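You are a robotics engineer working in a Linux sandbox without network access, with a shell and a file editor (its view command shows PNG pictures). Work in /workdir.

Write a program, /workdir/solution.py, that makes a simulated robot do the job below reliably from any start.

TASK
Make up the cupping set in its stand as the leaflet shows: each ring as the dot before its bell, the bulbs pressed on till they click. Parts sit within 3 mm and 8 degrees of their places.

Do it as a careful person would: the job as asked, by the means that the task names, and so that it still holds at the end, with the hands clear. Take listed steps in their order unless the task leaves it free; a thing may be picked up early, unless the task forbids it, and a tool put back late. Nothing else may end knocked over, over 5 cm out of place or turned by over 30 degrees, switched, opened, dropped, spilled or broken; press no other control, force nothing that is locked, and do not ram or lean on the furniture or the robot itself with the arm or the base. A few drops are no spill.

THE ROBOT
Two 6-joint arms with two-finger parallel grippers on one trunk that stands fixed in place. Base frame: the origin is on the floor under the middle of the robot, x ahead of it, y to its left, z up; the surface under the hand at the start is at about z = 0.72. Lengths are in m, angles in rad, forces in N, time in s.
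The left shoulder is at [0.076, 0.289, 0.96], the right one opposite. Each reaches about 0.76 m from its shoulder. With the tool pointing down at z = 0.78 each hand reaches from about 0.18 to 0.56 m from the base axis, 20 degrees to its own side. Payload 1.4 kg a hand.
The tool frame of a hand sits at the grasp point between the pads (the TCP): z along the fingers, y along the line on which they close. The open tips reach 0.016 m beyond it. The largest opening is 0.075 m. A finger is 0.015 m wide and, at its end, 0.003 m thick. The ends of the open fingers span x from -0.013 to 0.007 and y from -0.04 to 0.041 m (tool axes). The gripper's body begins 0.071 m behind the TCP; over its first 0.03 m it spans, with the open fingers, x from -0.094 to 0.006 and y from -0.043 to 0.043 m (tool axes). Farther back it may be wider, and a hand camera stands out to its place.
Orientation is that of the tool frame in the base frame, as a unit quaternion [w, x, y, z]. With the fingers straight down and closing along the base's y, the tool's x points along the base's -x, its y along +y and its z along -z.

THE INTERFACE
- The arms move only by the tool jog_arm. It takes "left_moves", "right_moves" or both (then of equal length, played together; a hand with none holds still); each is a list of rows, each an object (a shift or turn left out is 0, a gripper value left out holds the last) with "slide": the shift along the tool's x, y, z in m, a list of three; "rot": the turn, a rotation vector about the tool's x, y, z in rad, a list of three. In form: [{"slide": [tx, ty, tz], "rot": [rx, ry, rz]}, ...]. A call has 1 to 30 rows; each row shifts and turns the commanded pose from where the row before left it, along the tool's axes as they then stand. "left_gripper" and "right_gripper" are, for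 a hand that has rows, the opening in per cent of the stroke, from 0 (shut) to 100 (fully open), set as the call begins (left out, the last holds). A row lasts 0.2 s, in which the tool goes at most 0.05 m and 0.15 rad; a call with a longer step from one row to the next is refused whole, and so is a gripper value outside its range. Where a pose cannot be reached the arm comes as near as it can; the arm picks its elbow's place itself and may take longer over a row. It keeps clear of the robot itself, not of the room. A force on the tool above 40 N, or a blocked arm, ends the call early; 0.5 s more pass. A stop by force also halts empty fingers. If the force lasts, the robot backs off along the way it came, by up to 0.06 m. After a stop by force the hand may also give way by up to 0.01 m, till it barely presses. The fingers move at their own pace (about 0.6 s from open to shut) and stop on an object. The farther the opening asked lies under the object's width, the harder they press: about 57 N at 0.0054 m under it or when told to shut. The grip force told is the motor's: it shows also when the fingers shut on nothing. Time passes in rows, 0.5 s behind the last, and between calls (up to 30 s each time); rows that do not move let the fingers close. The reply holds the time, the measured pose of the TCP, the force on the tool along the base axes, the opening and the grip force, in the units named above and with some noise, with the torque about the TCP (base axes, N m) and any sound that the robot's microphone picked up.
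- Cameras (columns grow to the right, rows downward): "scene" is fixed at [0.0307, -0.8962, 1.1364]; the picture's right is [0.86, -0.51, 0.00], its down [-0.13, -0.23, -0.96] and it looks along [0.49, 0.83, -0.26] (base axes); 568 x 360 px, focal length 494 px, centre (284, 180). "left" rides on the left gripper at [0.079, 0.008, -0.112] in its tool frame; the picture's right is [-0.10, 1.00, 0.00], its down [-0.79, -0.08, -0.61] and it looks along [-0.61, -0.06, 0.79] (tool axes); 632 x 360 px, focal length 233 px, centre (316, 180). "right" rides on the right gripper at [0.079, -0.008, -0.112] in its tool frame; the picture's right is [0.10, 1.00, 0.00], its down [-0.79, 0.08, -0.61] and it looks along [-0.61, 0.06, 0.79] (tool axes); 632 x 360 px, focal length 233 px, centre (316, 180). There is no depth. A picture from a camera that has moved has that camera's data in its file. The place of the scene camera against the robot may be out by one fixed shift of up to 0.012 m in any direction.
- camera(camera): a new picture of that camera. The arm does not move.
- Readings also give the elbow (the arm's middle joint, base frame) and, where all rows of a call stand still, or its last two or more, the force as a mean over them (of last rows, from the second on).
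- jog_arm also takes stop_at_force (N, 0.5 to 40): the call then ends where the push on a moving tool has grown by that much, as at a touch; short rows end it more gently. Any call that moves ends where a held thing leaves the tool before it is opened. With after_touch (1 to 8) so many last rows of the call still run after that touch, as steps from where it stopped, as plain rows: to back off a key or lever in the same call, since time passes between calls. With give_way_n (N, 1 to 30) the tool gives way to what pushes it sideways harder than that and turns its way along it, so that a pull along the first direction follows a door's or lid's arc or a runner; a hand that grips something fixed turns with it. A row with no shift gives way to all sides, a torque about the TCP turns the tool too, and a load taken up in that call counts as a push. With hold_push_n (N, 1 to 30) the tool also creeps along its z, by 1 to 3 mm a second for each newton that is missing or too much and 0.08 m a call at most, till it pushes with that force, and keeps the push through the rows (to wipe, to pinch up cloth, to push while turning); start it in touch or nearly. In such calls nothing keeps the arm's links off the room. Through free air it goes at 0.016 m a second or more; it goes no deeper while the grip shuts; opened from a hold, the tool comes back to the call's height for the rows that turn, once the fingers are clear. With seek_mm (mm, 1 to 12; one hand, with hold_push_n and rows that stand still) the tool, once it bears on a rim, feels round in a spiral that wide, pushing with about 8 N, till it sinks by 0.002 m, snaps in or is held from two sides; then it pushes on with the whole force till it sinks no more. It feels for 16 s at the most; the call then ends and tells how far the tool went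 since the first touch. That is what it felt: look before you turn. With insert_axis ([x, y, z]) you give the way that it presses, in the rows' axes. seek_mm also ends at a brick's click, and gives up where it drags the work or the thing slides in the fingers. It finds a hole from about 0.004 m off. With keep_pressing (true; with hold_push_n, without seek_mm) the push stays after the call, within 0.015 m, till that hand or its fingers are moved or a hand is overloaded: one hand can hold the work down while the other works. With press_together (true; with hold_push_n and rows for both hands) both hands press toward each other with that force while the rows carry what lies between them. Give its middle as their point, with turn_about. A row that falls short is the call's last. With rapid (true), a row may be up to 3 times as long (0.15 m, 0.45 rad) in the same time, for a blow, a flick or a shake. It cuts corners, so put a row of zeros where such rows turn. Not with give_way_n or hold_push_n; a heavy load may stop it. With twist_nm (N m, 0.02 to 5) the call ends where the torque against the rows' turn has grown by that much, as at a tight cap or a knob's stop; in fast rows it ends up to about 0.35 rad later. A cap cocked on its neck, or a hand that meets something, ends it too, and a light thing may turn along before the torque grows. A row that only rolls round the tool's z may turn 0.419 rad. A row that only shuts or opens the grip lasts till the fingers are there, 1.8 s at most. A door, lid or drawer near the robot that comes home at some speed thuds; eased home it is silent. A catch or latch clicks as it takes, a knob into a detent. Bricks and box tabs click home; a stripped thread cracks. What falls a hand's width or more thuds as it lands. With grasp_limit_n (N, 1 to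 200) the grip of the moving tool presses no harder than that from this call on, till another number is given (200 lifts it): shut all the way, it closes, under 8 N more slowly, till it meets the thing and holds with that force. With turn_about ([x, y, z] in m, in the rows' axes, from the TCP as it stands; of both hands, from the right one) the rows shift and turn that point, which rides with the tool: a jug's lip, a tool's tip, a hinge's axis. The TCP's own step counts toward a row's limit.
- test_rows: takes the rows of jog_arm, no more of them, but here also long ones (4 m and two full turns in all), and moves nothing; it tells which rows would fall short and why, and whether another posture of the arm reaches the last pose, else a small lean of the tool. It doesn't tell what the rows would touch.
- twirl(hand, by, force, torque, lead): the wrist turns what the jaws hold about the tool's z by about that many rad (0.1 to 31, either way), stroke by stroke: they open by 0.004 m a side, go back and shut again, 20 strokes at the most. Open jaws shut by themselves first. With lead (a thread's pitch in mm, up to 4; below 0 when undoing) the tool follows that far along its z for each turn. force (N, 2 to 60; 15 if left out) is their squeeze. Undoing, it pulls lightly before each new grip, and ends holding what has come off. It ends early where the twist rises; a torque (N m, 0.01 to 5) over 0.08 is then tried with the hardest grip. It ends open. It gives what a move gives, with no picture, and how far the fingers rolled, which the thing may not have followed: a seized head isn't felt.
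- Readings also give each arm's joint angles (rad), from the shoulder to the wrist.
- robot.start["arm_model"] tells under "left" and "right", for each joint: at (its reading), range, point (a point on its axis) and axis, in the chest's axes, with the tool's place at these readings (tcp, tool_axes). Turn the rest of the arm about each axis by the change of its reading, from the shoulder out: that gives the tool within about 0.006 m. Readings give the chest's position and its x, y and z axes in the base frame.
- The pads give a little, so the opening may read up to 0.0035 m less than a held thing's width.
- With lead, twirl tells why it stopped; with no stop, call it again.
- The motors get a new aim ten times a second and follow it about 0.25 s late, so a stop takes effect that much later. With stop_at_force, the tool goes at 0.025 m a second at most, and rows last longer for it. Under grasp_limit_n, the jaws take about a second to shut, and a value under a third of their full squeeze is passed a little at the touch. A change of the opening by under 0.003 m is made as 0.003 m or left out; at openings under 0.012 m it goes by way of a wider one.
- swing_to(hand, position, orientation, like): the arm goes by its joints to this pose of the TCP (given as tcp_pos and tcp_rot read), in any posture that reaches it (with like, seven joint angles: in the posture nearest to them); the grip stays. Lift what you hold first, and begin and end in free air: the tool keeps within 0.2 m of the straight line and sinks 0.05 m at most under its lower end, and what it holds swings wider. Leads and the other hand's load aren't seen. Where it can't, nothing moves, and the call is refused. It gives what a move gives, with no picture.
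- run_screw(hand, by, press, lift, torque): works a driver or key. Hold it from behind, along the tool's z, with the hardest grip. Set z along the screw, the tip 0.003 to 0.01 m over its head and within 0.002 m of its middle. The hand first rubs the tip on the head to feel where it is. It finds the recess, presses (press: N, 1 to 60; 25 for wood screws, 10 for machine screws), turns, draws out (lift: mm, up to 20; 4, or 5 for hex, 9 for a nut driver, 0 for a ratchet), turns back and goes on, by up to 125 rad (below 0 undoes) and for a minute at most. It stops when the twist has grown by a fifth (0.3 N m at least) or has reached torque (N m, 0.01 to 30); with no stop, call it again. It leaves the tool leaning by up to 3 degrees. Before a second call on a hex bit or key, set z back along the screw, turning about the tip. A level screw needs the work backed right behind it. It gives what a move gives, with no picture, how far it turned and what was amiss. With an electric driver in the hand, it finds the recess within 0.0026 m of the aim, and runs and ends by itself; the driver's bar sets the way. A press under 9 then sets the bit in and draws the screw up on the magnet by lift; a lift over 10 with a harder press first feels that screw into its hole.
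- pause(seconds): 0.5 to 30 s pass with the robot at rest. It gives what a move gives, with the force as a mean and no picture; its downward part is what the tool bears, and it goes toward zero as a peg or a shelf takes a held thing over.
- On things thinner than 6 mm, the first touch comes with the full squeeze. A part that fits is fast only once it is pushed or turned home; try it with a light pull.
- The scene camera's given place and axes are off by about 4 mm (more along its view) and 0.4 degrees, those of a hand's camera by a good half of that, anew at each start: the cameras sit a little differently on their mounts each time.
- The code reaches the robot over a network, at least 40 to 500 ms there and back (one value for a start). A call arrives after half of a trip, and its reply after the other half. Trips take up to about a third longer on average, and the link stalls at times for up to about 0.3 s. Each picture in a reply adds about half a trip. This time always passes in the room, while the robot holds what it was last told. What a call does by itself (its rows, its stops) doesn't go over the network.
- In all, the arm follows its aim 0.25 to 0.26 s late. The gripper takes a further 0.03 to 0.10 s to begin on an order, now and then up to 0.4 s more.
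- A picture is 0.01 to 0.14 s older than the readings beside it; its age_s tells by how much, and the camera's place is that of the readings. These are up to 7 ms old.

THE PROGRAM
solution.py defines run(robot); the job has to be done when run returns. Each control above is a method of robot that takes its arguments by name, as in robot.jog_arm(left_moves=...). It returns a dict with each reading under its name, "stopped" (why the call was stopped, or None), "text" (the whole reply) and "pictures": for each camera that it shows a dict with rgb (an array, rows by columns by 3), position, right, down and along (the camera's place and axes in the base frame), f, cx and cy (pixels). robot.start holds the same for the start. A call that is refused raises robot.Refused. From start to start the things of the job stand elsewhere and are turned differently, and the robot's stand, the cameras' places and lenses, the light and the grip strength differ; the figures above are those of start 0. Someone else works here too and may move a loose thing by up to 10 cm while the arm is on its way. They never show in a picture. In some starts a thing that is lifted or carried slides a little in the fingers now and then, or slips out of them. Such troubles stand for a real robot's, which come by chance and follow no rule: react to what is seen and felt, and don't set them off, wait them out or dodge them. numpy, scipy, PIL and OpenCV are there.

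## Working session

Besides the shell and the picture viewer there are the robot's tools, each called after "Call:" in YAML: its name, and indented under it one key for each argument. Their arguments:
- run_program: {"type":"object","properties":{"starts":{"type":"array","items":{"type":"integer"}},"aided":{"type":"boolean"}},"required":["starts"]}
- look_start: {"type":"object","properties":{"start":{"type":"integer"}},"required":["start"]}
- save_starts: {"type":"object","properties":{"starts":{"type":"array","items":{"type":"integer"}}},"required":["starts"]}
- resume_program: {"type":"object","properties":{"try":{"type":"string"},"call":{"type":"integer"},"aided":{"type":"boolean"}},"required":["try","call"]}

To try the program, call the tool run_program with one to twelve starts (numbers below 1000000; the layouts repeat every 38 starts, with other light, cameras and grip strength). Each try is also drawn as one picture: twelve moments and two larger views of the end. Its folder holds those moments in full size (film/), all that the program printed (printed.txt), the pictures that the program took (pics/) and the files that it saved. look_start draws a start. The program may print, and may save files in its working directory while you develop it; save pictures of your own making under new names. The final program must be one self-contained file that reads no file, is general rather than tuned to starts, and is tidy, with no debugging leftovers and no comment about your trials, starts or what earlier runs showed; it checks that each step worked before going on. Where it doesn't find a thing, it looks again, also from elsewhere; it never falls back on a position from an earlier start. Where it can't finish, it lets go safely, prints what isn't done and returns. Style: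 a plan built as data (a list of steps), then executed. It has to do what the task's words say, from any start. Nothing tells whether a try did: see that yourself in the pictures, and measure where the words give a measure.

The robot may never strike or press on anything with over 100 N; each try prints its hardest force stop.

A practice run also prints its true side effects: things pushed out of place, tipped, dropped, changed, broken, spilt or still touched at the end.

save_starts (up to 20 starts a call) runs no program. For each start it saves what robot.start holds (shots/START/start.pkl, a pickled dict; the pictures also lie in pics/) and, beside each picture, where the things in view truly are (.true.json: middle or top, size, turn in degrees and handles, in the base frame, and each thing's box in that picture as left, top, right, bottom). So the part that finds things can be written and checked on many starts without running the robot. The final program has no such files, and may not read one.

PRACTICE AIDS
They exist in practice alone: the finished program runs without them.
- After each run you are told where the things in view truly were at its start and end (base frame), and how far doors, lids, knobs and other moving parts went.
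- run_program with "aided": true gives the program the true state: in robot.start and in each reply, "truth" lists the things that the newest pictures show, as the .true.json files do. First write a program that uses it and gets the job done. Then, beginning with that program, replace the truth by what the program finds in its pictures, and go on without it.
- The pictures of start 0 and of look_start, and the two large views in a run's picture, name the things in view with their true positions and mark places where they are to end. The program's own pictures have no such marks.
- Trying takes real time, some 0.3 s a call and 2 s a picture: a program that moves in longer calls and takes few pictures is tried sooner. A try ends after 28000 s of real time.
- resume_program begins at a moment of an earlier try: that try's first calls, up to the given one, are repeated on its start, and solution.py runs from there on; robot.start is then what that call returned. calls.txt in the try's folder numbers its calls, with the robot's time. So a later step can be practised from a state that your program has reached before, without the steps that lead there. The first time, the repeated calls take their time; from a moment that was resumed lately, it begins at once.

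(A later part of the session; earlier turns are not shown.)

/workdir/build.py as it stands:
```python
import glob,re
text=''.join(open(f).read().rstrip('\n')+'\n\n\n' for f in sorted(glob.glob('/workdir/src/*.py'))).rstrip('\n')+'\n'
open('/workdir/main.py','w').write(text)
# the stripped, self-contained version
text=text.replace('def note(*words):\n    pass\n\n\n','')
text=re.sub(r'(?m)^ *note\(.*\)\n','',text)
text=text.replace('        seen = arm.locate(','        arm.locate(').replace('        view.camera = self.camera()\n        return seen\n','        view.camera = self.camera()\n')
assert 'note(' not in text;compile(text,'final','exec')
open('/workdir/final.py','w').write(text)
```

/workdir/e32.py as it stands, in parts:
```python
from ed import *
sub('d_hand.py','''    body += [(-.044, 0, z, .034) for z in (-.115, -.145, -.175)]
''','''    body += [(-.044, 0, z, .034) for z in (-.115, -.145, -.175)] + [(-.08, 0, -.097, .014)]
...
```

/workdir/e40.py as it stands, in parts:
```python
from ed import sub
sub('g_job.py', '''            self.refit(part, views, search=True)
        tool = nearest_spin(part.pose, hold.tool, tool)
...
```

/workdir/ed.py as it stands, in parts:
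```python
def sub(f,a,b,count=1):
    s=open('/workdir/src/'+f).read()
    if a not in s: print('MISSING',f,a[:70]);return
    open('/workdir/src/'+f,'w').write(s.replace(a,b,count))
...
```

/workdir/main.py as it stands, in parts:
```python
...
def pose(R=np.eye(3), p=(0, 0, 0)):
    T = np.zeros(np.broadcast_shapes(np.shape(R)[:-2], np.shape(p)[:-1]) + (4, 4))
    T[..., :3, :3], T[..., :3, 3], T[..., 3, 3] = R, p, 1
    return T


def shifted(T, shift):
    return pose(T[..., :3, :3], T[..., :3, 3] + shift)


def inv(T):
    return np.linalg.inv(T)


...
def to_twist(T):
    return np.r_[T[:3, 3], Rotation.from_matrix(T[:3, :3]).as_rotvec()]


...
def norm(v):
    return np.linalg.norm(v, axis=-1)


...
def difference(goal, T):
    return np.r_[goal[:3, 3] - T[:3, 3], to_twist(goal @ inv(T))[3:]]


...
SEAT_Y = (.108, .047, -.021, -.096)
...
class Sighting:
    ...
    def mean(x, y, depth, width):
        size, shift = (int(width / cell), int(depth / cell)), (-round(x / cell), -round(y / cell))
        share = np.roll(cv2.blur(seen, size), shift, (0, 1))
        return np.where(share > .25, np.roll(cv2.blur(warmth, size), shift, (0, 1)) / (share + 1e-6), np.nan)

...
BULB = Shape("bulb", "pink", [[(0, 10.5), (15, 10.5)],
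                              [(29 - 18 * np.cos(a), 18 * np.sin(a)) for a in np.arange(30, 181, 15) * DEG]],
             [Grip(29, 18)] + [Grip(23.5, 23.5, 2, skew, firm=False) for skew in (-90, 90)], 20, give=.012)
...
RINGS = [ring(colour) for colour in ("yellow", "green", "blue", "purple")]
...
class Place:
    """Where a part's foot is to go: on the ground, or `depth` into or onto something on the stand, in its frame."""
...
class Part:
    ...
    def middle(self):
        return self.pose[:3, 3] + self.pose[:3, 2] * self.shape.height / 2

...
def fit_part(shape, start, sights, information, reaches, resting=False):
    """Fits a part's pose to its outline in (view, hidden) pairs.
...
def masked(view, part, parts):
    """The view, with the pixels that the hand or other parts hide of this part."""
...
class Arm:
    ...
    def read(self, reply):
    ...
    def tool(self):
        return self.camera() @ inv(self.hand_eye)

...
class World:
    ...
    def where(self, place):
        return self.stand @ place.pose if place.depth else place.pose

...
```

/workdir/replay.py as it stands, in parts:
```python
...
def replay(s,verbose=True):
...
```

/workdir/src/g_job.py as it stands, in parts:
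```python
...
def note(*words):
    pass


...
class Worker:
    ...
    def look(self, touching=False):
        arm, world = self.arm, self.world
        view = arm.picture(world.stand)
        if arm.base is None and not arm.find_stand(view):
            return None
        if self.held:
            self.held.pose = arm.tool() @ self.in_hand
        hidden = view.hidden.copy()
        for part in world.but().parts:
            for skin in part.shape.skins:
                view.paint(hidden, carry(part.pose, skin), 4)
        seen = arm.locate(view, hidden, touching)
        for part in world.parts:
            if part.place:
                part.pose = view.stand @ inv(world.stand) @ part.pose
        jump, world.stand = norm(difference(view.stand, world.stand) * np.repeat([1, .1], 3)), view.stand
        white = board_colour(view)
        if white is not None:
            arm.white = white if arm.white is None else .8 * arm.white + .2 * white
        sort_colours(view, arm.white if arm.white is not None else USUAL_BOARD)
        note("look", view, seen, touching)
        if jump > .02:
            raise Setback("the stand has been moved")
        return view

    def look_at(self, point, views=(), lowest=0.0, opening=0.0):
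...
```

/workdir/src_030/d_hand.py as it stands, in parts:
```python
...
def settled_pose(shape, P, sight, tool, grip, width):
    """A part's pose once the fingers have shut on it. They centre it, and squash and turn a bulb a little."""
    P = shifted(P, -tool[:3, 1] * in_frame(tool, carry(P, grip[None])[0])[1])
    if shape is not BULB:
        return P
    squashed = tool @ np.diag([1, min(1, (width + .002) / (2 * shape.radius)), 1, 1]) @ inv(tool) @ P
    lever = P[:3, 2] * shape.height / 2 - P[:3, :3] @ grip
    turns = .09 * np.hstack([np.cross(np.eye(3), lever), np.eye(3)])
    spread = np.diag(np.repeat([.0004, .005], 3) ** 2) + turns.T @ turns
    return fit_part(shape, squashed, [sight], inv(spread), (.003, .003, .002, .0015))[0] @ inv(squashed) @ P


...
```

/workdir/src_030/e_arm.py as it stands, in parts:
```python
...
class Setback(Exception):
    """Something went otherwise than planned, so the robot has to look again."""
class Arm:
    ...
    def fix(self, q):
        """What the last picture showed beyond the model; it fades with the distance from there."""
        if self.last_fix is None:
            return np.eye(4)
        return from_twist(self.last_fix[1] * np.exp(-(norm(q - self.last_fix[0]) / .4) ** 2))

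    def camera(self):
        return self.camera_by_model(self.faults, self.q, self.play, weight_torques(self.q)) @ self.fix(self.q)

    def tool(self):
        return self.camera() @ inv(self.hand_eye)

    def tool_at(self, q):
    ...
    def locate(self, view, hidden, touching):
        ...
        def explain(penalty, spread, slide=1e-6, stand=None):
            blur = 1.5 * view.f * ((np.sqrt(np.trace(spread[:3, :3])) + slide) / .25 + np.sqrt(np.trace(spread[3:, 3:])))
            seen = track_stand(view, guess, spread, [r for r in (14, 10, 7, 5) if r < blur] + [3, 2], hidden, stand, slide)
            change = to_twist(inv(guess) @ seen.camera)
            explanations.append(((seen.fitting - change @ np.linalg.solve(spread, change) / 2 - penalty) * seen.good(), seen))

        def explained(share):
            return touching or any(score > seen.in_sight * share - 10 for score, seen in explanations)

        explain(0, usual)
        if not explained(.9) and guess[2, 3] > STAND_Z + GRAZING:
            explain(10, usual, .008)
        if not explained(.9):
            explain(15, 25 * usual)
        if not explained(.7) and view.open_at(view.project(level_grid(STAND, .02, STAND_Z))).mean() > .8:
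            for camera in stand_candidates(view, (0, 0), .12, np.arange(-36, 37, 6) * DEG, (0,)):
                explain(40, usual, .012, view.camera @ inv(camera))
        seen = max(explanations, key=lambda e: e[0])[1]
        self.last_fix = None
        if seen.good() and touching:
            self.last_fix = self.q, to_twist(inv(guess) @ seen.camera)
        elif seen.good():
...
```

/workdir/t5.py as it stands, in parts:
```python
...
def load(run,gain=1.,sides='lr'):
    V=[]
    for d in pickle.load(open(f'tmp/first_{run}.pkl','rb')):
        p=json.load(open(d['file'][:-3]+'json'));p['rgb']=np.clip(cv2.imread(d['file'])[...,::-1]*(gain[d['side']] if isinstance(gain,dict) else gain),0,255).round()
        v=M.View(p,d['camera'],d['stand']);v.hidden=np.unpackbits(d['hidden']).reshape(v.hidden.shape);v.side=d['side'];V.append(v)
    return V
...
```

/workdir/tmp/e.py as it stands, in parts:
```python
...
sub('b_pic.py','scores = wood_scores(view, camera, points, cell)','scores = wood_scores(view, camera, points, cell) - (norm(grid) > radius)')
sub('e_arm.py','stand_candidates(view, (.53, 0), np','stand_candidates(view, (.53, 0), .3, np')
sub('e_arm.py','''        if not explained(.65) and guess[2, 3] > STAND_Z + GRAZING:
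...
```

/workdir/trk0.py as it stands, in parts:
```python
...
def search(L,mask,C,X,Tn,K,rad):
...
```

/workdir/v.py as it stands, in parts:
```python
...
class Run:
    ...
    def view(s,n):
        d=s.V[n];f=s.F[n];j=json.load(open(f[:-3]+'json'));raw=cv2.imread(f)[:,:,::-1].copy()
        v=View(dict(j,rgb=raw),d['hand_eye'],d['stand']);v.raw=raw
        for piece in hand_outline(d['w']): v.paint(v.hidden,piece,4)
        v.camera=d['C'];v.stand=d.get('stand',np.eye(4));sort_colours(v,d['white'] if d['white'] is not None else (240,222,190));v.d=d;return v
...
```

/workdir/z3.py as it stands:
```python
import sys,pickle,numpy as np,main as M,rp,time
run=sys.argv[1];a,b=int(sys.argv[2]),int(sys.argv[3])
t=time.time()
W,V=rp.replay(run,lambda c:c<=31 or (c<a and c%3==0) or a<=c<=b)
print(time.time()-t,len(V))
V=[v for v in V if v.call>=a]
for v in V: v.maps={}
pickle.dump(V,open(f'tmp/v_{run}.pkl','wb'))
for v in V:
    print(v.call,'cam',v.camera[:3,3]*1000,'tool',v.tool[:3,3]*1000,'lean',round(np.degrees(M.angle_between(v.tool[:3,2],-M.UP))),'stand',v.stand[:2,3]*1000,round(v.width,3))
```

```bash
cd /workdir && for x in "028_start44 542 705" "030_start80 715 800" "030_start92 660 748"; do set -- $x; echo "== $1"; grep -v "stops so far" runs/$1/out.txt | awk -v a=$2 -v b=$3 '$1>=a && $1<=b' | grep -v "drift\|stand now" | cut -c1-150 | head -40; done
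```

```text
== 028_start44
542 824s placed bulb at [-25.3 107.4  99.6] t1 err [-0.3  0.4  0.6] true t0 81/81 0.77 1.0 
542 824s ===== bulb right grip 29 41/51 35/-25 to [-22. -96.] cost 2.1 cpu 131
545 834s refit bulb at [-122.3 -297.2   17.4] t71 err [-0.3 -0.2  1.4] true t74 78/100 0.76 1.0 
548 841s refit bulb at [-122.3 -297.4   17. ] t73 err [-0.3 -0.4  1. ] true t74 79/100 0.66 1.0 
551 843s refit bulb at [-122.2 -297.5   16.6] t74 err [-0.2 -0.5  0.6] true t74 68/100 0.52 1.0 
552 844s at [-0.1  0.9 -0.9]
553 847s shut 0.029 0.036 16.7 [-16.1   0.2  36.6] [ 32.7  -0.2 -47.1]
554 847s held bulb at [-122.3 -298.    16.7] t74 err [-0.3 -1.   0.7] true t74 0/0 0.23 0.5 hand [-2.7 -0.  17.3] [ 32.7  -0.3 -47.1]
556 849s held bulb at [-123.  -298.    52.2] t74 err [ 0.  -1.   1.2] true t74 0/0 0.45 0.5 hand [-2.7  0.  17.2] [ 32.9  -0.4 -46.9]
559 858s held bulb at [-20.9 -95.4 144. ] t2 err [0.1 1.6 1. ] true t1 0/0 0.61 0.5 hand [-2.7  0.1 17.3] [ 33.2  -0.9 -46.7]
562 861s   stand not fitted 58 159
562 861s held bulb at [-13.7 -98.  121.3] t1 err [-1.7  0.   0.3] true t0 0/0 0.67 0.6 hand [-2.6  0.1 17.3] [ 33.4  -0.9 -46.6]
569 868s   stand not fitted 75 160
571 870s   STAND truly [-2.  0.] -90.0
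571 870s   stand not fitted 79 160
571 870s   bears [ 0.1  0.1 -9.9]
575 873s held bulb at [-11.9 -94.9 116.6] t0 err [0.1 0.1 0.6] true t1 0/0 0.67 0.6 hand [-2.6  0.2 17.3] [ 33.7  -0.9 -46.3]
582 880s   stand not fitted 77 161
584 882s   stand not fitted 78 158
584 882s   bears [  0.8   1.1 -10. ]
588 885s held bulb at [-12.3 -97.8 117.5] t0 err [-0.3  0.2  1.5] true t1 0/0 0.67 0.6 hand [-2.5  0.1 17.3] [ 33.8  -0.9 -46.3]
592 890s   stand not fitted 78 159
594 892s   bears [ -0.2   3.9 -10.7]
598 895s held bulb at [ -8.5 -99.4 121.9] t1 err [ 0.5 -0.4  0.9] true t0 0/0 0.66 0.6 hand [-2.6  0.2 17.2] [ 34.3  -1.4 -45.8]
603 901s   stand not fitted 75 160
605 903s   stand not fitted 76 159
605 903s   bears [  1.1  -0.4 -10. ]
609 906s held bulb at [-11.9 -95.5 116. ] t1 err [ 0.1 -0.5  1. ] true t3 0/0 0.67 0.6 hand [-2.6  0.2 17.2] [ 34.6  -1.5 -45.7]
618 915s   stand not fitted 79 159
618 915s   bears [  0.1   1.1 -10.1]
622 919s   stand not fitted 75 160
622 919s held bulb at [-11.9 -98.9 117.4] t0 err [-0.9  0.1  1.4] true t2 0/0 0.67 0.6 hand [-2.6  0.2 17.2] [ 34.7  -1.4 -45.6]
628 924s   stand not fitted 80 160
630 926s   stand not fitted 79 159
630 926s   bears [-0.3 -0.1 -9.9]
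634 930s held bulb at [-12.  -95.5 115.4] t0 err [ 0.  -0.5  1.4] true t2 0/0 0.67 0.6 hand [-2.6  0.2 17.1] [ 34.9  -1.5 -45.4]
643 938s   bears [  0.6   1.6 -10.6]
647 942s held bulb at [-10.6 -99.2 122.2] t0 err [ 0.4 -0.2  1.2] true t2 0/0 0.67 0.6 hand [-2.6  0.2 17.1] [ 35.   -1.5 -45.4]
652 947s   stand not fitted 77 159
654 949s   bears [  0.8  -0.4 -10.7]
== 030_start80
715 1122s ===== bulb right grip 29 29/-12 45/-4 to [-22. 108.] cost 1.3 cpu 179
717 1126s refit bulb at [-201.2 -165.6   16.7] t77 err [-0.2 -0.6  0.7] true t76 83/100 0.77 1.0 
720 1131s refit bulb at [-201.4 -166.1   16.7] t76 err [-0.4 -1.1  0.7] true t76 88/100 0.77 1.0 
723 1134s refit bulb at [-201.1 -165.6   16.5] t75 err [-0.1 -0.6  0.5] true t76 86/100 0.76 0.9 
726 1136s at [-0.6  0.6  0.8]
727 1139s shut 0.0276 0.036 16.7 [21.9 -0.4 24.8] [-40.6  -0.1 -40.4]
728 1139s held bulb at [-200.6 -164.9   16.3] t72 err [-0.6 -0.9  0.3] true t75 0/0 0.44 0.5 hand [5.  0.  8.3] [-39.    0.1 -41.9]
730 1141s held bulb at [-205.5 -164.4   50.3] t71 err [-0.5 -0.4  0.3] true t76 0/0 0.43 0.5 hand [4.8 0.  8.5] [-37.7  -0.1 -43.1]
732 1148s held bulb at [-28.9 105.9 141.6] t5 err [ 0.1 -0.1  0.6] true t1 0/0 0.46 0.5 hand [ 4.6 -0.   8.5] [-36.6  -0.2 -44.1]
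735 1151s held bulb at [-27.  108.  121.6] t1 err [1.  1.  0.6] true t7 0/0 0.67 0.6 hand [ 4.4 -0.   8.5] [-35.8   0.2 -44.8]
744 1160s   bears [ -1.3  -0.4 -11.3]
748 1164s held bulb at [-28.2 105.4 113.3] t2 err [0.8 0.4 0.3] true t8 0/0 0.67 0.6 hand [ 4.4 -0.   8.4] [-36.5   0.4 -44.2]
754 1172s   bears [  3.9   2.  -11.7]
758 1175s held bulb at [-27.9 108.  120. ] t1 err [1.1 0.  1. ] true t7 0/0 0.67 0.6 hand [ 4.2 -0.   8.4] [-35.9   0.5 -44.6]
767 1184s   bears [ -2.6   1.  -11.8]
771 1188s held bulb at [-26.7 106.3 114.8] t1 err [0.3 0.3 0.8] true t8 0/0 0.67 0.6 hand [ 4.3 -0.   8.3] [-36.4   0.3 -44.2]
780 1197s   bears [  3.    1.9 -11.9]
784 1201s held bulb at [-28.5 109.6 121.2] t0 err [0.5 0.6 0.2] true t7 0/0 0.67 0.6 hand [ 4.2 -0.   8.3] [-36.2   0.3 -44.4]
796 1213s   bears [-2.7  0.2 -2.3]
== 030_start92
660 1106s placed bulb at [-23.4 -97.6  99.2] t1 err [ 0.6 -0.6  0.2] true t0 79/79 0.76 1.0 
660 1106s ===== bulb left grip 29 26/-25 50/-8 to [-22.  47.] cost 1.2 cpu 237
663 1119s refit bulb at [-215.9  221.6   16.4] t74 err [0.1 0.6 0.4] true t75 76/100 0.77 1.0 
666 1123s refit bulb at [-216.1  221.6   16.4] t73 err [-0.1  0.6  0.4] true t75 80/100 0.69 1.0 
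669 1126s refit bulb at [-216.   221.5   16.4] t74 err [-0.   0.5  0.4] true t75 83/100 0.77 1.0 
670 1126s at [ 0.  -0.3 -1.1]
671 1130s shut 0.0292 0.036 16.5 [21.8 -0.1 23.2] [-44.1   0.2 -36.6]
672 1130s held bulb at [-216.3  221.4   16.2] t73 err [-0.3  0.4  0.2] true t75 0/0 0.59 0.5 hand [ 3.6 -0.   8.2] [-43.5  -0.3 -37.2]
674 1132s held bulb at [-215.7  221.    49. ] t72 err [0.3 0.  0. ] true t75 0/0 0.52 0.5 hand [ 3.5 -0.   8.3] [-43.    0.2 -37.9]
676 1140s held bulb at [-23.   45.6 143.9] t3 err [1.  0.6 0.9] true t1 0/0 0.47 0.5 hand [3.4 0.  8.3] [-42.3  -0.9 -38.6]
679 1142s held bulb at [-23.3  47.1 121.2] t1 err [0.7 0.1 0.2] true t4 0/0 0.62 0.6 hand [ 3.4 -0.   8.4] [-42.1   0.1 -38.9]
687 1152s   bears [-1.9  0.  -9.1]
691 1155s held bulb at [-26.5  47.6 113. ] t1 err [ 0.5 -0.4  0. ] true t4 0/0 0.62 0.6 hand [ 3.4 -0.   8.5] [-41.3   0.1 -39.7]
702 1166s   bears [-2.6  1.4 -9.3]
706 1170s held bulb at [-25.5  49.3 113.1] t1 err [0.5 0.3 0.1] true t5 0/0 0.65 0.6 hand [ 3.3 -0.   8.6] [-40.8   0.2 -40.3]
716 1180s   bears [-2.3  1.3 -9. ]
720 1184s held bulb at [-26.5  45.4 110.6] t1 err [ 0.5 -0.6 -0.4] true t6 0/0 0.64 0.6 hand [ 3.3 -0.   8.6] [-40.9   0.4 -40.2]
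728 1193s   bears [-1.1  0.8 -9.1]
732 1197s held bulb at [-25.2  49.7 116.6] t1 err [ 0.8 -1.3 -0.4] true t5 0/0 0.61 0.6 hand [ 3.3 -0.   8.7] [-40.3  -0.  -40.7]
744 1209s   bears [-2.3  1.  -0. ]
```

```bash
cd /workdir && grep -v "stops so far" runs/028_start44/out.txt | awk '$1>=500 && $1<=740' | grep "stand now\|STAND\|SETB\|=====" | head -20; cat > z5.py <<'E'
import re,glob,numpy as np
np.set_printoptions(precision=1,suppress=True,linewidth=170)
rows=[]
for f in sorted(glob.glob('runs/02[68]_*/out.txt')+glob.glob('runs/03[0-9]_*/out.txt')):
    L=open(f).read().splitlines(); cur=None
    for l in L:
        m=re.search(r'===== (.*) (left|right) grip (\S+) (\d+)/(\S+) (\d+)/(\S+) to \[(.*?)\] cost (\S+)',l)
        if m:
            to=np.array(m.group(8).split(),float); cur=None
            if m.group(1)=='bulb' and abs(to[0]+22)<.1:
                cur=dict(f=f.split('/')[1],n=l.split()[0],lean=int(m.group(6)),held=[],bears=0); rows.append(cur)
        if cur is None: continue
        m=re.search(r'(refit|held) bulb at \[(.*?)\] t(\d+) err \[(.*?)\] true t(\d+)',l)
        if m:
            if m.group(1)=='refit': cur['refit']=int(m.group(3)),int(m.group(5))
            else:
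                ax=np.array(re.findall(r'\[(.*?)\]',l)[-1].split(),float)
                cur['held'].append((int(m.group(3)),int(m.group(5)),np.degrees(np.arctan2(ax[0],-ax[2])),ax[1]))
        if ' shut ' in l:
            ax=np.array(re.findall(r'\[(.*?)\]',l)[-1].split(),float); cur['a0']=np.degrees(np.arctan2(ax[0],-ax[2]))
        if 'bears' in l: cur['bears']+=1
        if 'SETBACK' in l: cur=None
E=[]
for r in rows:
    if len(r['held'])>=4 and 'refit' in r:
        h=np.array(r['held'])
        lying=r['refit'][1]>40
        print(r['f'],r['n'],'a0 %.0f'%r['a0'],'refit',r['refit'],'h1',h[0,:2],'h2',h[1,:2],'drift',h[:4,2]-r['a0'],'hover',h[3,:2],'x',r['bears'])
        if lying: E.append((r['refit'][0]-r['refit'][1],h[0,1]-r['refit'][1],h[0,0]-h[0,1],h[1,0]-h[1,1]))
E=np.array(E);print(E.mean(0),E.std(0),len(E))
E
python z5.py | sed 's/_start/_/' | cut -c1-120
```

```text
506 763s ===== bulb left grip 29 38/39 35/-34 to [-22. 108.] cost 1.6 cpu 124
509 777s ===== bulb left grip 29 38/43 35/-34 to [-22. 108.] cost 1.5 cpu 128
535 816s   STAND truly [-2. -1.] -90.0
542 824s ===== bulb right grip 29 41/51 35/-25 to [-22. -96.] cost 2.1 cpu 131
548 841s   stand now [ 9.8 -0. ] -0.1
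571 870s   STAND truly [-2.  0.] -90.0
575 873s   stand now [12.5 -1.9] -1.1
670 964s   stand now [11.7 -1. ] -1.5
680 974s   stand now [12.7 -1.8] -1.8
704 998s SETBACK the bulb doesn't go in
709 1006s   stand now [ 8.5 -0.9] -0.2
730 1030s   stand now [-1.9 -0.7] -0.1
026_1 434 a0 -15 refit (0, 0) h1 [0. 0.] h2 [1. 1.] drift [-0.1  1.2  0.8  0.4] hover [1. 0.] x 2
026_1 475 a0 -45 refit (74, 75) h1 [74. 76.] h2 [74. 75.] drift [ 0.1 -0.1 -0.1 -0.7] hover [1. 2.] x 1
026_1 506 a0 -60 refit (75, 75) h1 [77. 75.] h2 [79. 75.] drift [-1.8 -3.5 -3.1 -4.2] hover [1. 3.] x 9
026_1 696 a0 60 refit (110, 113) h1 [110. 113.] h2 [110. 112.] drift [-0.2 -0.4 -0.9 -0.9] hover [0. 3.] x 1
026_16 575 a0 -10 refit (0, 0) h1 [1. 1.] h2 [1. 1.] drift [1.  1.6 0.9 1.7] hover [1. 0.] x 1
026_16 641 a0 -46 refit (74, 76) h1 [72. 76.] h2 [69. 76.] drift [2.5 4.8 4.7 5.4] hover [0. 7.] x 5
026_16 746 a0 -50 refit (75, 75) h1 [73. 74.] h2 [72. 75.] drift [1.4 2.2 3.4 4.4] hover [1. 4.] x 1
026_16 812 a0 -80 refit (113, 113) h1 [112. 113.] h2 [110. 113.] drift [1.1 2.5 3.9 5.8] hover [2. 4.] x 2
026_17 389 a0 -15 refit (0, 0) h1 [1. 1.] h2 [1. 1.] drift [1.1 2.3 2.4 1.9] hover [0. 1.] x 2
026_17 429 a0 45 refit (74, 75) h1 [74. 75.] h2 [74. 74.] drift [0.1 0.1 0.4 0.1] hover [0. 2.] x 4
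026_17 493 a0 -60 refit (74, 75) h1 [71. 76.] h2 [70. 76.] drift [3.1 4.4 4.3 2.7] hover [2. 6.] x 1
026_17 523 a0 60 refit (112, 113) h1 [110. 113.] h2 [110. 113.] drift [-1.8 -2.3 -2.6 -2.6] hover [0. 4.] x 2
026_20 464 a0 -25 refit (0, 0) h1 [2. 1.] h2 [2. 1.] drift [1.4 2.5 2.4 2.4] hover [0. 3.] x 1
026_20 494 a0 -44 refit (73, 75) h1 [72. 74.] h2 [70. 73.] drift [1.1 2.3 4.  5. ] hover [1. 5.] x 7
026_20 591 a0 30 refit (73, 75) h1 [74. 76.] h2 [74. 76.] drift [ 0.4  0.7  0.  -0.9] hover [1. 2.] x 3
026_20 683 a0 35 refit (74, 76) h1 [74. 76.] h2 [74. 75.] drift [0.2 0.7 1.  0.9] hover [1. 2.] x 1
026_23 442 a0 0 refit (0, 0) h1 [1. 1.] h2 [1. 1.] drift [0.5 0.7 0.6 0.1] hover [1. 0.] x 1
026_23 473 a0 -5 refit (0, 0) h1 [2. 1.] h2 [2. 1.] drift [2.  2.2 1.8 0.9] hover [1. 2.] x 1
026_23 504 a0 -45 refit (73, 75) h1 [72. 75.] h2 [72. 76.] drift [0.6 0.8 1.5 1.6] hover [0. 5.] x 6
026_23 591 a0 -60 refit (75, 74) h1 [75. 74.] h2 [74. 74.] drift [0.8 1.4 1.6 2. ] hover [0. 0.] x 5
026_3 611 a0 -20 refit (0, 0) h1 [1. 0.] h2 [1. 0.] drift [1.3 1.9 1.7 2. ] hover [0. 1.] x 1
026_3 641 a0 -45 refit (72, 74) h1 [71. 74.] h2 [70. 74.] drift [1.1 1.8 2.2 2.5] hover [0. 5.] x 5
026_3 715 a0 -45 refit (73, 74) h1 [73. 75.] h2 [74. 75.] drift [ 0.1 -0.1  0.7  0.8] hover [0. 3.] x 1
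026_3 743 a0 -60 refit (74, 74) h1 [75. 75.] h2 [77. 75.] drift [-1.3 -3.  -3.8 -3.4] hover [1. 3.] x 2
026_5 551 a0 -20 refit (0, 0) h1 [2. 1.] h2 [2. 1.] drift [2.2 3.1 2.7 2.9] hover [1. 3.] x 1
026_5 589 a0 -30 refit (0, 0) h1 [1. 0.] h2 [1. 0.] drift [0.4 1.7 2.5 1.5] hover [1. 2.] x 5
026_5 658 a0 50 refit (76, 75) h1 [76. 75.] h2 [76. 74.] drift [-0.1  0.2  0.6  0. ] hover [0. 2.] x 4
026_5 752 a0 -50 refit (74, 76) h1 [74. 76.] h2 [74. 76.] drift [0.2 0.5 0.6 1.1] hover [0. 2.] x 7
026_7 492 a0 -10 refit (0, 0) h1 [1. 0.] h2 [1. 0.] drift [0.6 1.1 1.3 1. ] hover [0. 1.] x 1
026_7 524 a0 -20 refit (0, 0) h1 [1. 0.] h2 [1. 0.] drift [1.2 2.  1.8 1.3] hover [1. 1.] x 3
026_7 573 a0 -50 refit (74, 75) h1 [73. 75.] h2 [72. 76.] drift [1.3 2.3 2.7 2.3] hover [1. 5.] x 2
026_7 615 a0 70 refit (72, 74) h1 [70. 74.] h2 [71. 74.] drift [-2.3 -1.2 -1.1  0.2] hover [2. 3.] x 2
028_44 472 a0 -5 refit (0, 0) h1 [1. 1.] h2 [1. 1.] drift [0.7 0.7 1.  0.6] hover [1. 1.] x 1
028_44 509 a0 35 refit (73, 74) h1 [72. 74.] h2 [71. 74.] drift [-0.9 -1.1 -1.2 -1.4] hover [0. 3.] x 1
028_44 542 a0 35 refit (74, 74) h1 [74. 74.] h2 [74. 74.] drift [0.  0.3 0.6 0.9] hover [1. 0.] x 12
028_44 754 a0 0 refit (0, 0) h1 [3. 0.] h2 [3. 0.] drift [2.3 2.9 1.2 0.4] hover [1. 1.] x 1
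028_44 827 a0 -40 refit (74, 75) h1 [74. 75.] h2 [73. 75.] drift [0.2 0.6 2.3 2.1] hover [0. 4.] x 1
028_46 421 a0 -20 refit (0, 0) h1 [2. 1.] h2 [2. 1.] drift [1.9 1.9 2.2 1.8] hover [1. 2.] x 1
028_46 454 a0 -25 refit (0, 0) h1 [1. 0.] h2 [2. 1.] drift [0.7 2.5 2.5 2. ] hover [0. 1.] x 1
028_46 486 a0 -40 refit (73, 74) h1 [71. 74.] h2 [71. 74.] drift [1.4 1.9 3.9 3.3] hover [1. 6.] x 1
028_46 520 a0 -60 refit (75, 74) h1 [74. 75.] h2 [75. 75.] drift [ 0.9  0.7  1.  -0.2] hover [2. 1.] x 1
028_48 449 a0 -10 refit (0, 0) h1 [2. 1.] h2 [2. 1.] drift [1.4 1.8 1.4 0.9] hover [1. 2.] x 1
028_48 480 a0 -20 refit (0, 0) h1 [1. 0.] h2 [1. 0.] drift [1.3 1.7 1.9 0.9] hover [1. 2.] x 1
028_48 514 a0 -35 refit (65, 69) h1 [64. 69.] h2 [64. 69.] drift [1.2 1.7 2.1 1.9] hover [1. 7.] x 1
028_48 550 a0 65 refit (75, 75) h1 [74. 75.] h2 [74. 75.] drift [-1.2 -0.9 -2.7 -1.2] hover [2. 5.] x 2
028_49 607 a0 -10 refit (0, 0) h1 [1. 0.] h2 [2. 1.] drift [1.1 2.2 1.6 1.5] hover [1. 1.] x 1
028_49 644 a0 -20 refit (0, 0) h1 [4. 0.] h2 [5. 1.] drift [4.  5.7 6.1 4.5] hover [2. 6.] x 1
028_49 684 a0 -60 refit (66, 65) h1 [66. 66.] h2 [66. 66.] drift [ 0.   0.1 -0.4 -1.3] hover [1. 1.] x 1
028_49 722 a0 -55 refit (74, 74) h1 [73. 74.] h2 [72. 74.] drift [0.9 1.5 1.6 1. ] hover [1. 2.] x 1
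028_50 409 a0 -5 refit (0, 0) h1 [2. 3.] h2 [3. 3.] drift [0.9 1.5 1.2 0.9] hover [1. 1.] x 1
028_50 440 a0 -15 refit (0, 0) h1 [2. 1.] h2 [2. 1.] drift [1.8 2.5 2.4 1. ] hover [1. 2.] x 2
028_50 488 a0 -45 refit (74, 75) h1 [74. 75.] h2 [74. 76.] drift [0.1 0.4 1.  1.3] hover [1. 3.] x 1
028_50 524 a0 50 refit (76, 75) h1 [76. 76.] h2 [76. 75.] drift [0.1 0.4 1.1 0. ] hover [1. 2.] x 1
028_52 454 a0 -20 refit (0, 0) h1 [2. 1.] h2 [3. 1.] drift [2.  3.7 2.4 2.3] hover [1. 2.] x 1
028_52 489 a0 -50 refit (74, 75) h1 [73. 75.] h2 [72. 76.] drift [0.8 1.7 2.1 1.8] hover [1. 4.] x 1
028_52 526 a0 -50 refit (67, 71) h1 [66. 71.] h2 [67. 71.] drift [0.5 0.4 1.1 1.2] hover [0. 5.] x 1
028_52 561 a0 -45 refit (74, 75) h1 [74. 75.] h2 [74. 76.] drift [ 0.4  0.1  0.7 -0.1] hover [1. 2.] x 1
028_53 471 a0 -5 refit (0, 0) h1 [2. 0.] h2 [1. 1.] drift [1.6 1.6 1.9 1.8] hover [0. 1.] x 1
028_53 503 a0 -20 refit (0, 0) h1 [1. 1.] h2 [1. 1.] drift [0.5 1.1 1.6 1.4] hover [0. 1.] x 1
028_53 537 a0 -45 refit (74, 75) h1 [73. 76.] h2 [73. 76.] drift [1.  1.4 2.5 3.5] hover [1. 4.] x 1
028_53 573 a0 80 refit (75, 75) h1 [76. 75.] h2 [73. 75.] drift [ 1.  -1.7 -1.7 -2.3] hover [0. 2.] x 1
028_57 487 a0 -10 refit (0, 0) h1 [2. 2.] h2 [1. 1.] drift [1.5 1.5 0.4 0. ] hover [1. 1.] x 1
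028_57 518 a0 25 refit (74, 75) h1 [74. 76.] h2 [73. 75.] drift [-0.1 -0.4 -0.1  0.4] hover [0. 2.] x 1
028_57 555 a0 45 refit (74, 74) h1 [74. 74.] h2 [74. 74.] drift [0.  0.1 0.1 0.1] hover [0. 1.] x 1
028_57 622 a0 -50 refit (74, 75) h1 [73. 75.] h2 [72. 75.] drift [1.4 2.  2.1 1.8] hover [1. 3.] x 1
028_59 395 a0 -45 refit (74, 74) h1 [72. 75.] h2 [71. 74.] drift [1.6 3.  4.5 4.5] hover [1. 6.] x 1
028_59 435 a0 -60 refit (75, 74) h1 [76. 74.] h2 [76. 74.] drift [-0.4 -0.4 -0.8 -1.5] hover [1. 1.] x 1
028_59 468 a0 -60 refit (77, 75) h1 [76. 75.] h2 [75. 76.] drift [1.7 3.1 3.3 2.1] hover [1. 2.] x 1
028_59 531 a0 -45 refit (73, 75) h1 [73. 75.] h2 [73. 75.] drift [0.4 0.2 0.8 0.1] hover [1. 3.] x 1
028_63 506 a0 -45 refit (73, 74) h1 [74. 74.] h2 [74. 74.] drift [-0.8 -0.7  0.3  1.4] hover [1. 2.] x 2
028_63 553 a0 -50 refit (73, 75) h1 [72. 75.] h2 [72. 75.] drift [1.8 2.2 2.3 2.6] hover [1. 3.] x 1
028_63 588 a0 35 refit (74, 75) h1 [74. 76.] h2 [73. 75.] drift [-0.2 -0.7 -1.4 -1.6] hover [0. 3.] x 2
028_63 635 a0 35 refit (74, 74) h1 [74. 74.] h2 [73. 74.] drift [ 0.1  0.  -0.2 -0.4] hover [1. 1.] x 1
028_64 461 a0 -15 refit (0, 0) h1 [1. 0.] h2 [2. 0.] drift [1.2 2.4 2.  2.6] hover [1. 1.] x 1
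028_64 497 a0 -50 refit (52, 57) h1 [51. 57.] h2 [51. 57.] drift [0.8 1.2 2.  0.5] hover [2. 7.] x 1
028_64 534 a0 40 refit (74, 74) h1 [73. 74.] h2 [73. 74.] drift [-0.4 -0.6 -0.6 -0.9] hover [1. 1.] x 1
028_64 567 a0 -45 refit (73, 74) h1 [72. 74.] h2 [72. 75.] drift [0.6 0.9 1.9 1.8] hover [0. 3.] x 1
028_65 460 a0 -45 refit (73, 75) h1 [72. 75.] h2 [71. 76.] drift [1.  1.8 2.5 2.5] hover [0. 5.] x 1
028_65 498 a0 -60 refit (75, 74) h1 [74. 75.] h2 [73. 75.] drift [0.7 2.3 2.6 2. ] hover [1. 2.] x 1
028_65 531 a0 -61 refit (74, 74) h1 [74. 73.] h2 [73. 73.] drift [0.7 1.4 2.6 2.2] hover [1. 1.] x 1
028_65 607 a0 -50 refit (75, 76) h1 [74. 76.] h2 [73. 76.] drift [1.3 2.2 2.5 2.2] hover [1. 3.] x 1
030_62 506 a0 -20 refit (0, 0) h1 [2. 1.] h2 [2. 1.] drift [1.2 1.9 1.9 2.2] hover [0. 1.] x 1
030_62 541 a0 -45 refit (73, 75) h1 [72. 75.] h2 [72. 75.] drift [1.  1.  1.4 1.6] hover [1. 4.] x 2
030_62 591 a0 35 refit (74, 74) h1 [74. 74.] h2 [73. 74.] drift [ 0.  -0.1 -0.2 -0.9] hover [1. 1.] x 1
030_62 626 a0 -60 refit (75, 74) h1 [75. 75.] h2 [76. 75.] drift [-0.3 -0.9 -0.4  0.4] hover [1. 1.] x 2
030_67 448 a0 35 refit (73, 74) h1 [72. 74.] h2 [72. 74.] drift [-0.5 -0.4 -0.5  0.2] hover [1. 2.] x 1
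030_67 483 a0 -55 refit (74, 75) h1 [73. 75.] h2 [72. 76.] drift [2.  2.8 3.  2.7] hover [0. 4.] x 1
030_67 519 a0 35 refit (74, 74) h1 [74. 75.] h2 [73. 74.] drift [-0.7 -0.4  0.1  0. ] hover [0. 2.] x 2
030_67 567 a0 25 refit (74, 74) h1 [74. 74.] h2 [74. 74.] drift [0.1 0.2 0.4 0.4] hover [0. 1.] x 1
030_73 472 a0 -10 refit (0, 0) h1 [2. 1.] h2 [1. 1.] drift [1.1 1.1 1.2 1.1] hover [0. 1.] x 1
030_73 508 a0 70 refit (73, 75) h1 [74. 76.] h2 [74. 75.] drift [ 1.3  1.1 -2.2 -1.1] hover [1. 5.] x 1
030_73 541 a0 75 refit (74, 75) h1 [76. 76.] h2 [76. 75.] drift [ 1.4  2.3 -0.3  1.9] hover [2. 2.] x 2
030_73 617 a0 -45 refit (75, 76) h1 [73. 76.] h2 [72. 76.] drift [1.7 2.8 3.  2.5] hover [1. 4.] x 1
030_80 579 a0 -10 refit (0, 0) h1 [1. 0.] h2 [2. 0.] drift [1.  2.2 1.3 1.5] hover [0. 1.] x 1
030_80 610 a0 -50 refit (74, 75) h1 [73. 76.] h2 [73. 76.] drift [1.  1.6 2.1 2.7] hover [1. 4.] x 1
030_80 644 a0 -60 refit (75, 74) h1 [73. 74.] h2 [73. 74.] drift [1.6 2.  3.6 2.7] hover [1. 3.] x 1
030_80 715 a0 -45 refit (75, 76) h1 [72. 75.] h2 [71. 76.] drift [2.2 4.  5.5 6.5] hover [1. 7.] x 5
030_83 633 a0 -10 refit (0, 0) h1 [1. 0.] h2 [1. 1.] drift [0.4 1.  1.  0.9] hover [0. 1.] x 1
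030_83 667 a0 -20 refit (0, 0) h1 [1. 1.] h2 [1. 1.] drift [0.5 1.  1.  1.2] hover [0. 1.] x 1
030_83 701 a0 -50 refit (74, 75) h1 [74. 76.] h2 [73. 75.] drift [0.6 1.3 1.9 1.7] hover [1. 3.] x 1
030_83 737 a0 70 refit (73, 74) h1 [72. 74.] h2 [71. 74.] drift [-1.5 -1.1 -3.8 -0.4] hover [4. 5.] x 2
030_89 551 a0 -15 refit (0, 0) h1 [1. 1.] h2 [1. 1.] drift [1.1 1.6 1.1 0.8] hover [0. 0.] x 1
030_89 582 a0 -50 refit (74, 74) h1 [73. 74.] h2 [72. 75.] drift [1.4 2.6 3.  3.2] hover [0. 3.] x 2
030_89 632 a0 -60 refit (77, 75) h1 [76. 76.] h2 [75. 76.] drift [0.9 1.9 2.9 3.2] hover [2. 2.] x 1
030_89 666 a0 25 refit (74, 74) h1 [73. 74.] h2 [72. 73.] drift [-0.2 -0.6 -0.7 -0.2] hover [0. 1.] x 1
030_92 626 a0 -10 refit (0, 0) h1 [1. 0.] h2 [1. 0.] drift [0.3 0.8 0.6 1.1] hover [1. 1.] x 1
030_92 660 a0 -50 refit (74, 75) h1 [73. 75.] h2 [72. 75.] drift [0.8 1.7 2.7 3. ] hover [1. 4.] x 5
030_92 788 a0 -55 refit (74, 74) h1 [73. 75.] h2 [73. 75.] drift [1.2 1.9 3.  2.4] hover [1. 4.] x 1
030_92 861 a0 60 refit (111, 113) h1 [111. 113.] h2 [110. 112.] drift [-0.3 -0.4 -0.5 -0.9] hover [1. 2.] x 1
030_99 459 a0 0 refit (0, 0) h1 [1. 0.] h2 [1. 1.] drift [-0.4 -0.1 -0.1  0. ] hover [0. 0.] x 1
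030_99 495 a0 -5 refit (0, 0) h1 [2. 1.] h2 [2. 1.] drift [1.9 2.  1.  1. ] hover [0. 1.] x 1
030_99 528 a0 -50 refit (74, 75) h1 [73. 75.] h2 [72. 75.] drift [1.  2.1 3.5 4.2] hover [1. 4.] x 1
030_99 563 a0 -60 refit (75, 75) h1 [74. 76.] h2 [73. 75.] drift [0.8 1.4 1.8 0.7] hover [1. 2.] x 1
[-0.8  0.2 -1.6 -2. ] [1.2 0.5 1.6 1.9] 78
```

```bash
cd /workdir; cat > z6.py <<'E'
import sys,pickle,numpy as np,main as M
np.set_printoptions(precision=1,suppress=True,linewidth=170)
V=pickle.load(open(f'tmp/v_{sys.argv[1]}.pkl','rb')); k=int(sys.argv[2])
for v in V:
    P0=v.stand@M.pose(p=(M.SEAT_X,M.SEAT_Y[k],M.STAND_Z-M.SEAT_DEPTH+.04))
    if np.linalg.norm(v.tool[:3,3]-P0[:3,3])>.075: continue
    P,_,a,b=M.fit_part(M.RINGS[k],P0,[(v,v.hidden)],np.diag(np.array([.001,.001,.002,.005,.005,.005])**-2),(.005,.004,.003,.002,.0015))
    s=P0[:3,3]-P[:3,3]
    print(v.call,'shift',s*1000,a,b,'tool',(v.tool[:3,3])*1000,'->',(v.tool[:3,3]+s)*1000)
E
python z6.py 031_start103 3; python z3.py 031_start101 620 680 >/dev/null; python z6.py 031_start101 1
```

```text
623 shift [-0.1  0.2  1.4] 30 42 tool [ -35.3 -105.5  852.2] -> [ -35.3 -105.3  853.6]
628 shift [-0.1  0.2  1.3] 23 40 tool [ -37.5 -102.2  840.1] -> [ -37.6 -102.   841.4]
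630 shift [-0.1  0.1  1.3] 25 40 tool [ -37.4 -102.   839.3] -> [ -37.5 -101.8  840.6]
634 shift [0.1 0.1 1.8] 27 40 tool [ -39.3 -102.8  844.4] -> [ -39.2 -102.7  846.3]
640 shift [ 0.1 -0.1  1.6] 30 40 tool [ -36.7 -102.5  837.4] -> [ -36.6 -102.6  839. ]
642 shift [ 0.4 -0.5  2.4] 24 40 tool [ -36.9 -102.4  835.5] -> [ -36.5 -102.9  837.9]
644 shift [ 0.5 -0.7  2.3] 29 40 tool [ -37.  -102.3  835.3] -> [ -36.5 -103.   837.7]
648 shift [ 0.3 -0.3  1.8] 27 40 tool [ -38.2 -103.6  842.2] -> [ -37.9 -103.9  844. ]
653 shift [ 0.2 -0.2  1.7] 29 40 tool [ -35.6 -103.   836.7] -> [ -35.4 -103.2  838.3]
655 shift [ 0.2 -0.2  1.5] 30 40 tool [ -35.8 -103.3  836.5] -> [ -35.6 -103.5  838. ]
659 shift [ 0.3 -0.2  2. ] 27 40 tool [ -36.8 -103.9  843.1] -> [ -36.6 -104.1  845. ]
664 shift [ 0.2 -0.3  1.8] 31 40 tool [ -36.7 -101.2  836.4] -> [ -36.5 -101.5  838.2]
666 shift [ 0.2 -0.3  1.7] 28 40 tool [ -36.8 -101.5  836.1] -> [ -36.5 -101.7  837.8]
670 shift [ 0.3 -0.3  1.9] 25 40 tool [ -39.1 -101.6  842.5] -> [ -38.8 -101.9  844.3]
677 shift [ 0.2 -0.3  2. ] 30 40 tool [ -35.2 -103.5  834.8] -> [ -35.  -103.8  836.8]
679 shift [ 0.6 -0.8  2.3] 19 40 tool [ -35.9 -102.7  833.8] -> [ -35.3 -103.5  836.1]
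620 shift [-0.2 -0.4  0.6] 20 46 tool [-24.1  45.1 837.4] -> [-24.4  44.7 838.1]
622 shift [-0.1 -0.2  0.6] 17 46 tool [-23.8  44.7 837.2] -> [-23.9  44.5 837.7]
626 shift [-0.  -0.1  0.4] 13 46 tool [-26.9  47.3 839.7] -> [-26.9  47.2 840. ]
631 shift [-0.2 -0.4  0.7] 19 47 tool [-26.   43.9 837.7] -> [-26.2  43.5 838.5]
633 shift [-0.2 -0.3  0.7] 23 47 tool [-25.6  43.5 837.6] -> [-25.8  43.2 838.3]
637 shift [-0.3 -0.5  1.1] 23 48 tool [-27.6  44.6 843. ] -> [-27.9  44.1 844.1]
644 shift [-0.1 -0.4  1.2] 21 45 tool [-28.9  47.7 838. ] -> [-29.   47.4 839.1]
646 shift [-0.1 -0.4  1. ] 16 44 tool [-28.8  47.7 837.7] -> [-28.9  47.4 838.8]
650 shift [-0.2 -0.5  1.3] 25 48 tool [-27.4  47.4 845.8] -> [-27.7  46.9 847.2]
656 shift [-0.1 -0.4  1.1] 17 46 tool [-26.5  44.1 837.7] -> [-26.6  43.7 838.8]
658 shift [-0.3 -0.5  1.1] 23 47 tool [-26.2  43.9 837.7] -> [-26.5  43.4 838.8]
662 shift [ 0.  -0.2  1.1] 21 48 tool [-27.6  43.3 842.7] -> [-27.6  43.1 843.9]
669 shift [-0.2 -0.6  1.4] 24 49 tool [-24.3  41.9 836.7] -> [-24.6  41.4 838.1]
671 shift [-0.1 -0.5  1.4] 19 49 tool [-23.2  41.5 834.7] -> [-23.3  41.  836.1]
673 shift [-0.1 -0.6  1.9] 17 47 tool [-24.   43.  830.7] -> [-24.1  42.4 832.6]
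675 shift [-0.1 -0.6  1.6] 19 48 tool [-23.3  42.5 830. ] -> [-23.4  42.  831.6]
```

```bash
cd /workdir && cp -r src src_031 && cat > e41.py <<'E'
from ed import sub
sub('d_hand.py', '''    """A part's pose once the fingers have shut on it. They centre it, and squash and turn a bulb a little."""''',
'''    """A part's pose once the fingers have shut on it. They centre it, and squash a bulb and swing it aside a little."""''')
sub('d_hand.py', '''    turns = .09 * np.hstack([np.cross(np.eye(3), lever), np.eye(3)])
''', '''    axes = (tool[:3, :3] * (.09, .008, .09)).T
    turns = np.hstack([np.cross(axes, lever), axes])
''')
sub('e_arm.py', '''            explain(10, usual, .008)
''', '''            explain(10, usual, .008)
            explain(12, usual, .004, np.eye(4))
''')
sub('e_arm.py', '''    def tool(self):
        return self.camera() @ inv(self.hand_eye)
''', '''    def correct(self, shift):
        """Takes the hand to be this much off the place where it was thought to be."""
        self.last_fix = self.q, to_twist(self.fix(self.q) @ inv(self.camera()) @ shifted(self.camera(), shift))

    def tool(self):
        return self.camera() @ inv(self.hand_eye)
''')
sub('g_job.py', '''        note("look", view, seen, touching)
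        if jump > .02:
            raise Setback("the stand has been moved")
        return view
''', '''        if self.held and self.held.shape is BULB:
            self.go_by_ring(view)
        note("look", view, seen, touching)
        if jump > .02:
            raise Setback("the stand has been moved")
        return view

    def go_by_ring(self, view):
        """Close over a bell, its ring tells better than the stand where the held bulb is."""
        self.held.pose = self.arm.tool() @ self.in_hand
        information = np.diag(np.array([.001, .001, .002, .005, .005, .005]) ** -2)
        for part in self.world.parts:
            if part.place and part.shape.bore and norm(part.middle() - self.held.pose[:3, 3]) < .036:
                sights = [masked(view, part, self.world.parts)]
                P, _, fitting, _ = fit_part(part.shape, part.pose, sights, information, (.005, .004, .003, .002, .0015))
                note("  ring", (part.pose - P)[:3, 3] * 1000, fitting)
                if fitting > 12:
                    self.arm.correct((part.pose - P)[:3, 3])
                    view.camera = self.arm.camera()
''')
E
PYTHONPATH=. python e41.py && python build.py && python lint.py && cat solution_wrapper.py && cat > z7.py <<'E'
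import numpy as np,main as M,rp
np.set_printoptions(precision=1,suppress=True,linewidth=170)
W,V=rp.replay('031_start103',lambda c:c<=31 or c in(620,623,628))
arm=W.arm;v=V[-1]
ring=next(p for p in W.world.parts if p.shape is M.RINGS[3]);ring.place=M.Place(M.pose(p=(M.SEAT_X,M.SEAT_Y[3],.785)),.022);ring.pose=W.world.where(ring.place)
W.held=W.world.parts[-1];W.in_hand=M.inv(arm.tool())@M.shifted(ring.pose,M.UP*.022)
M.note=lambda *a:print(*a)
T=arm.tool();W.go_by_ring(v);print(M.difference(arm.tool(),T)*1000)
E
python z7.py
```

```text
unused def run
import sys; sys.path.insert(0,'/workdir')
import main,dev
def run(robot): dev.run_logged(main,robot)
  ring [-0.6  1.1  1.3] 16
[-0.6  1.1  1.3  0.  -0.  -0. ]
```

```bash
cd /workdir && cp solution_wrapper.py solution.py
```

```text
(no output)
```

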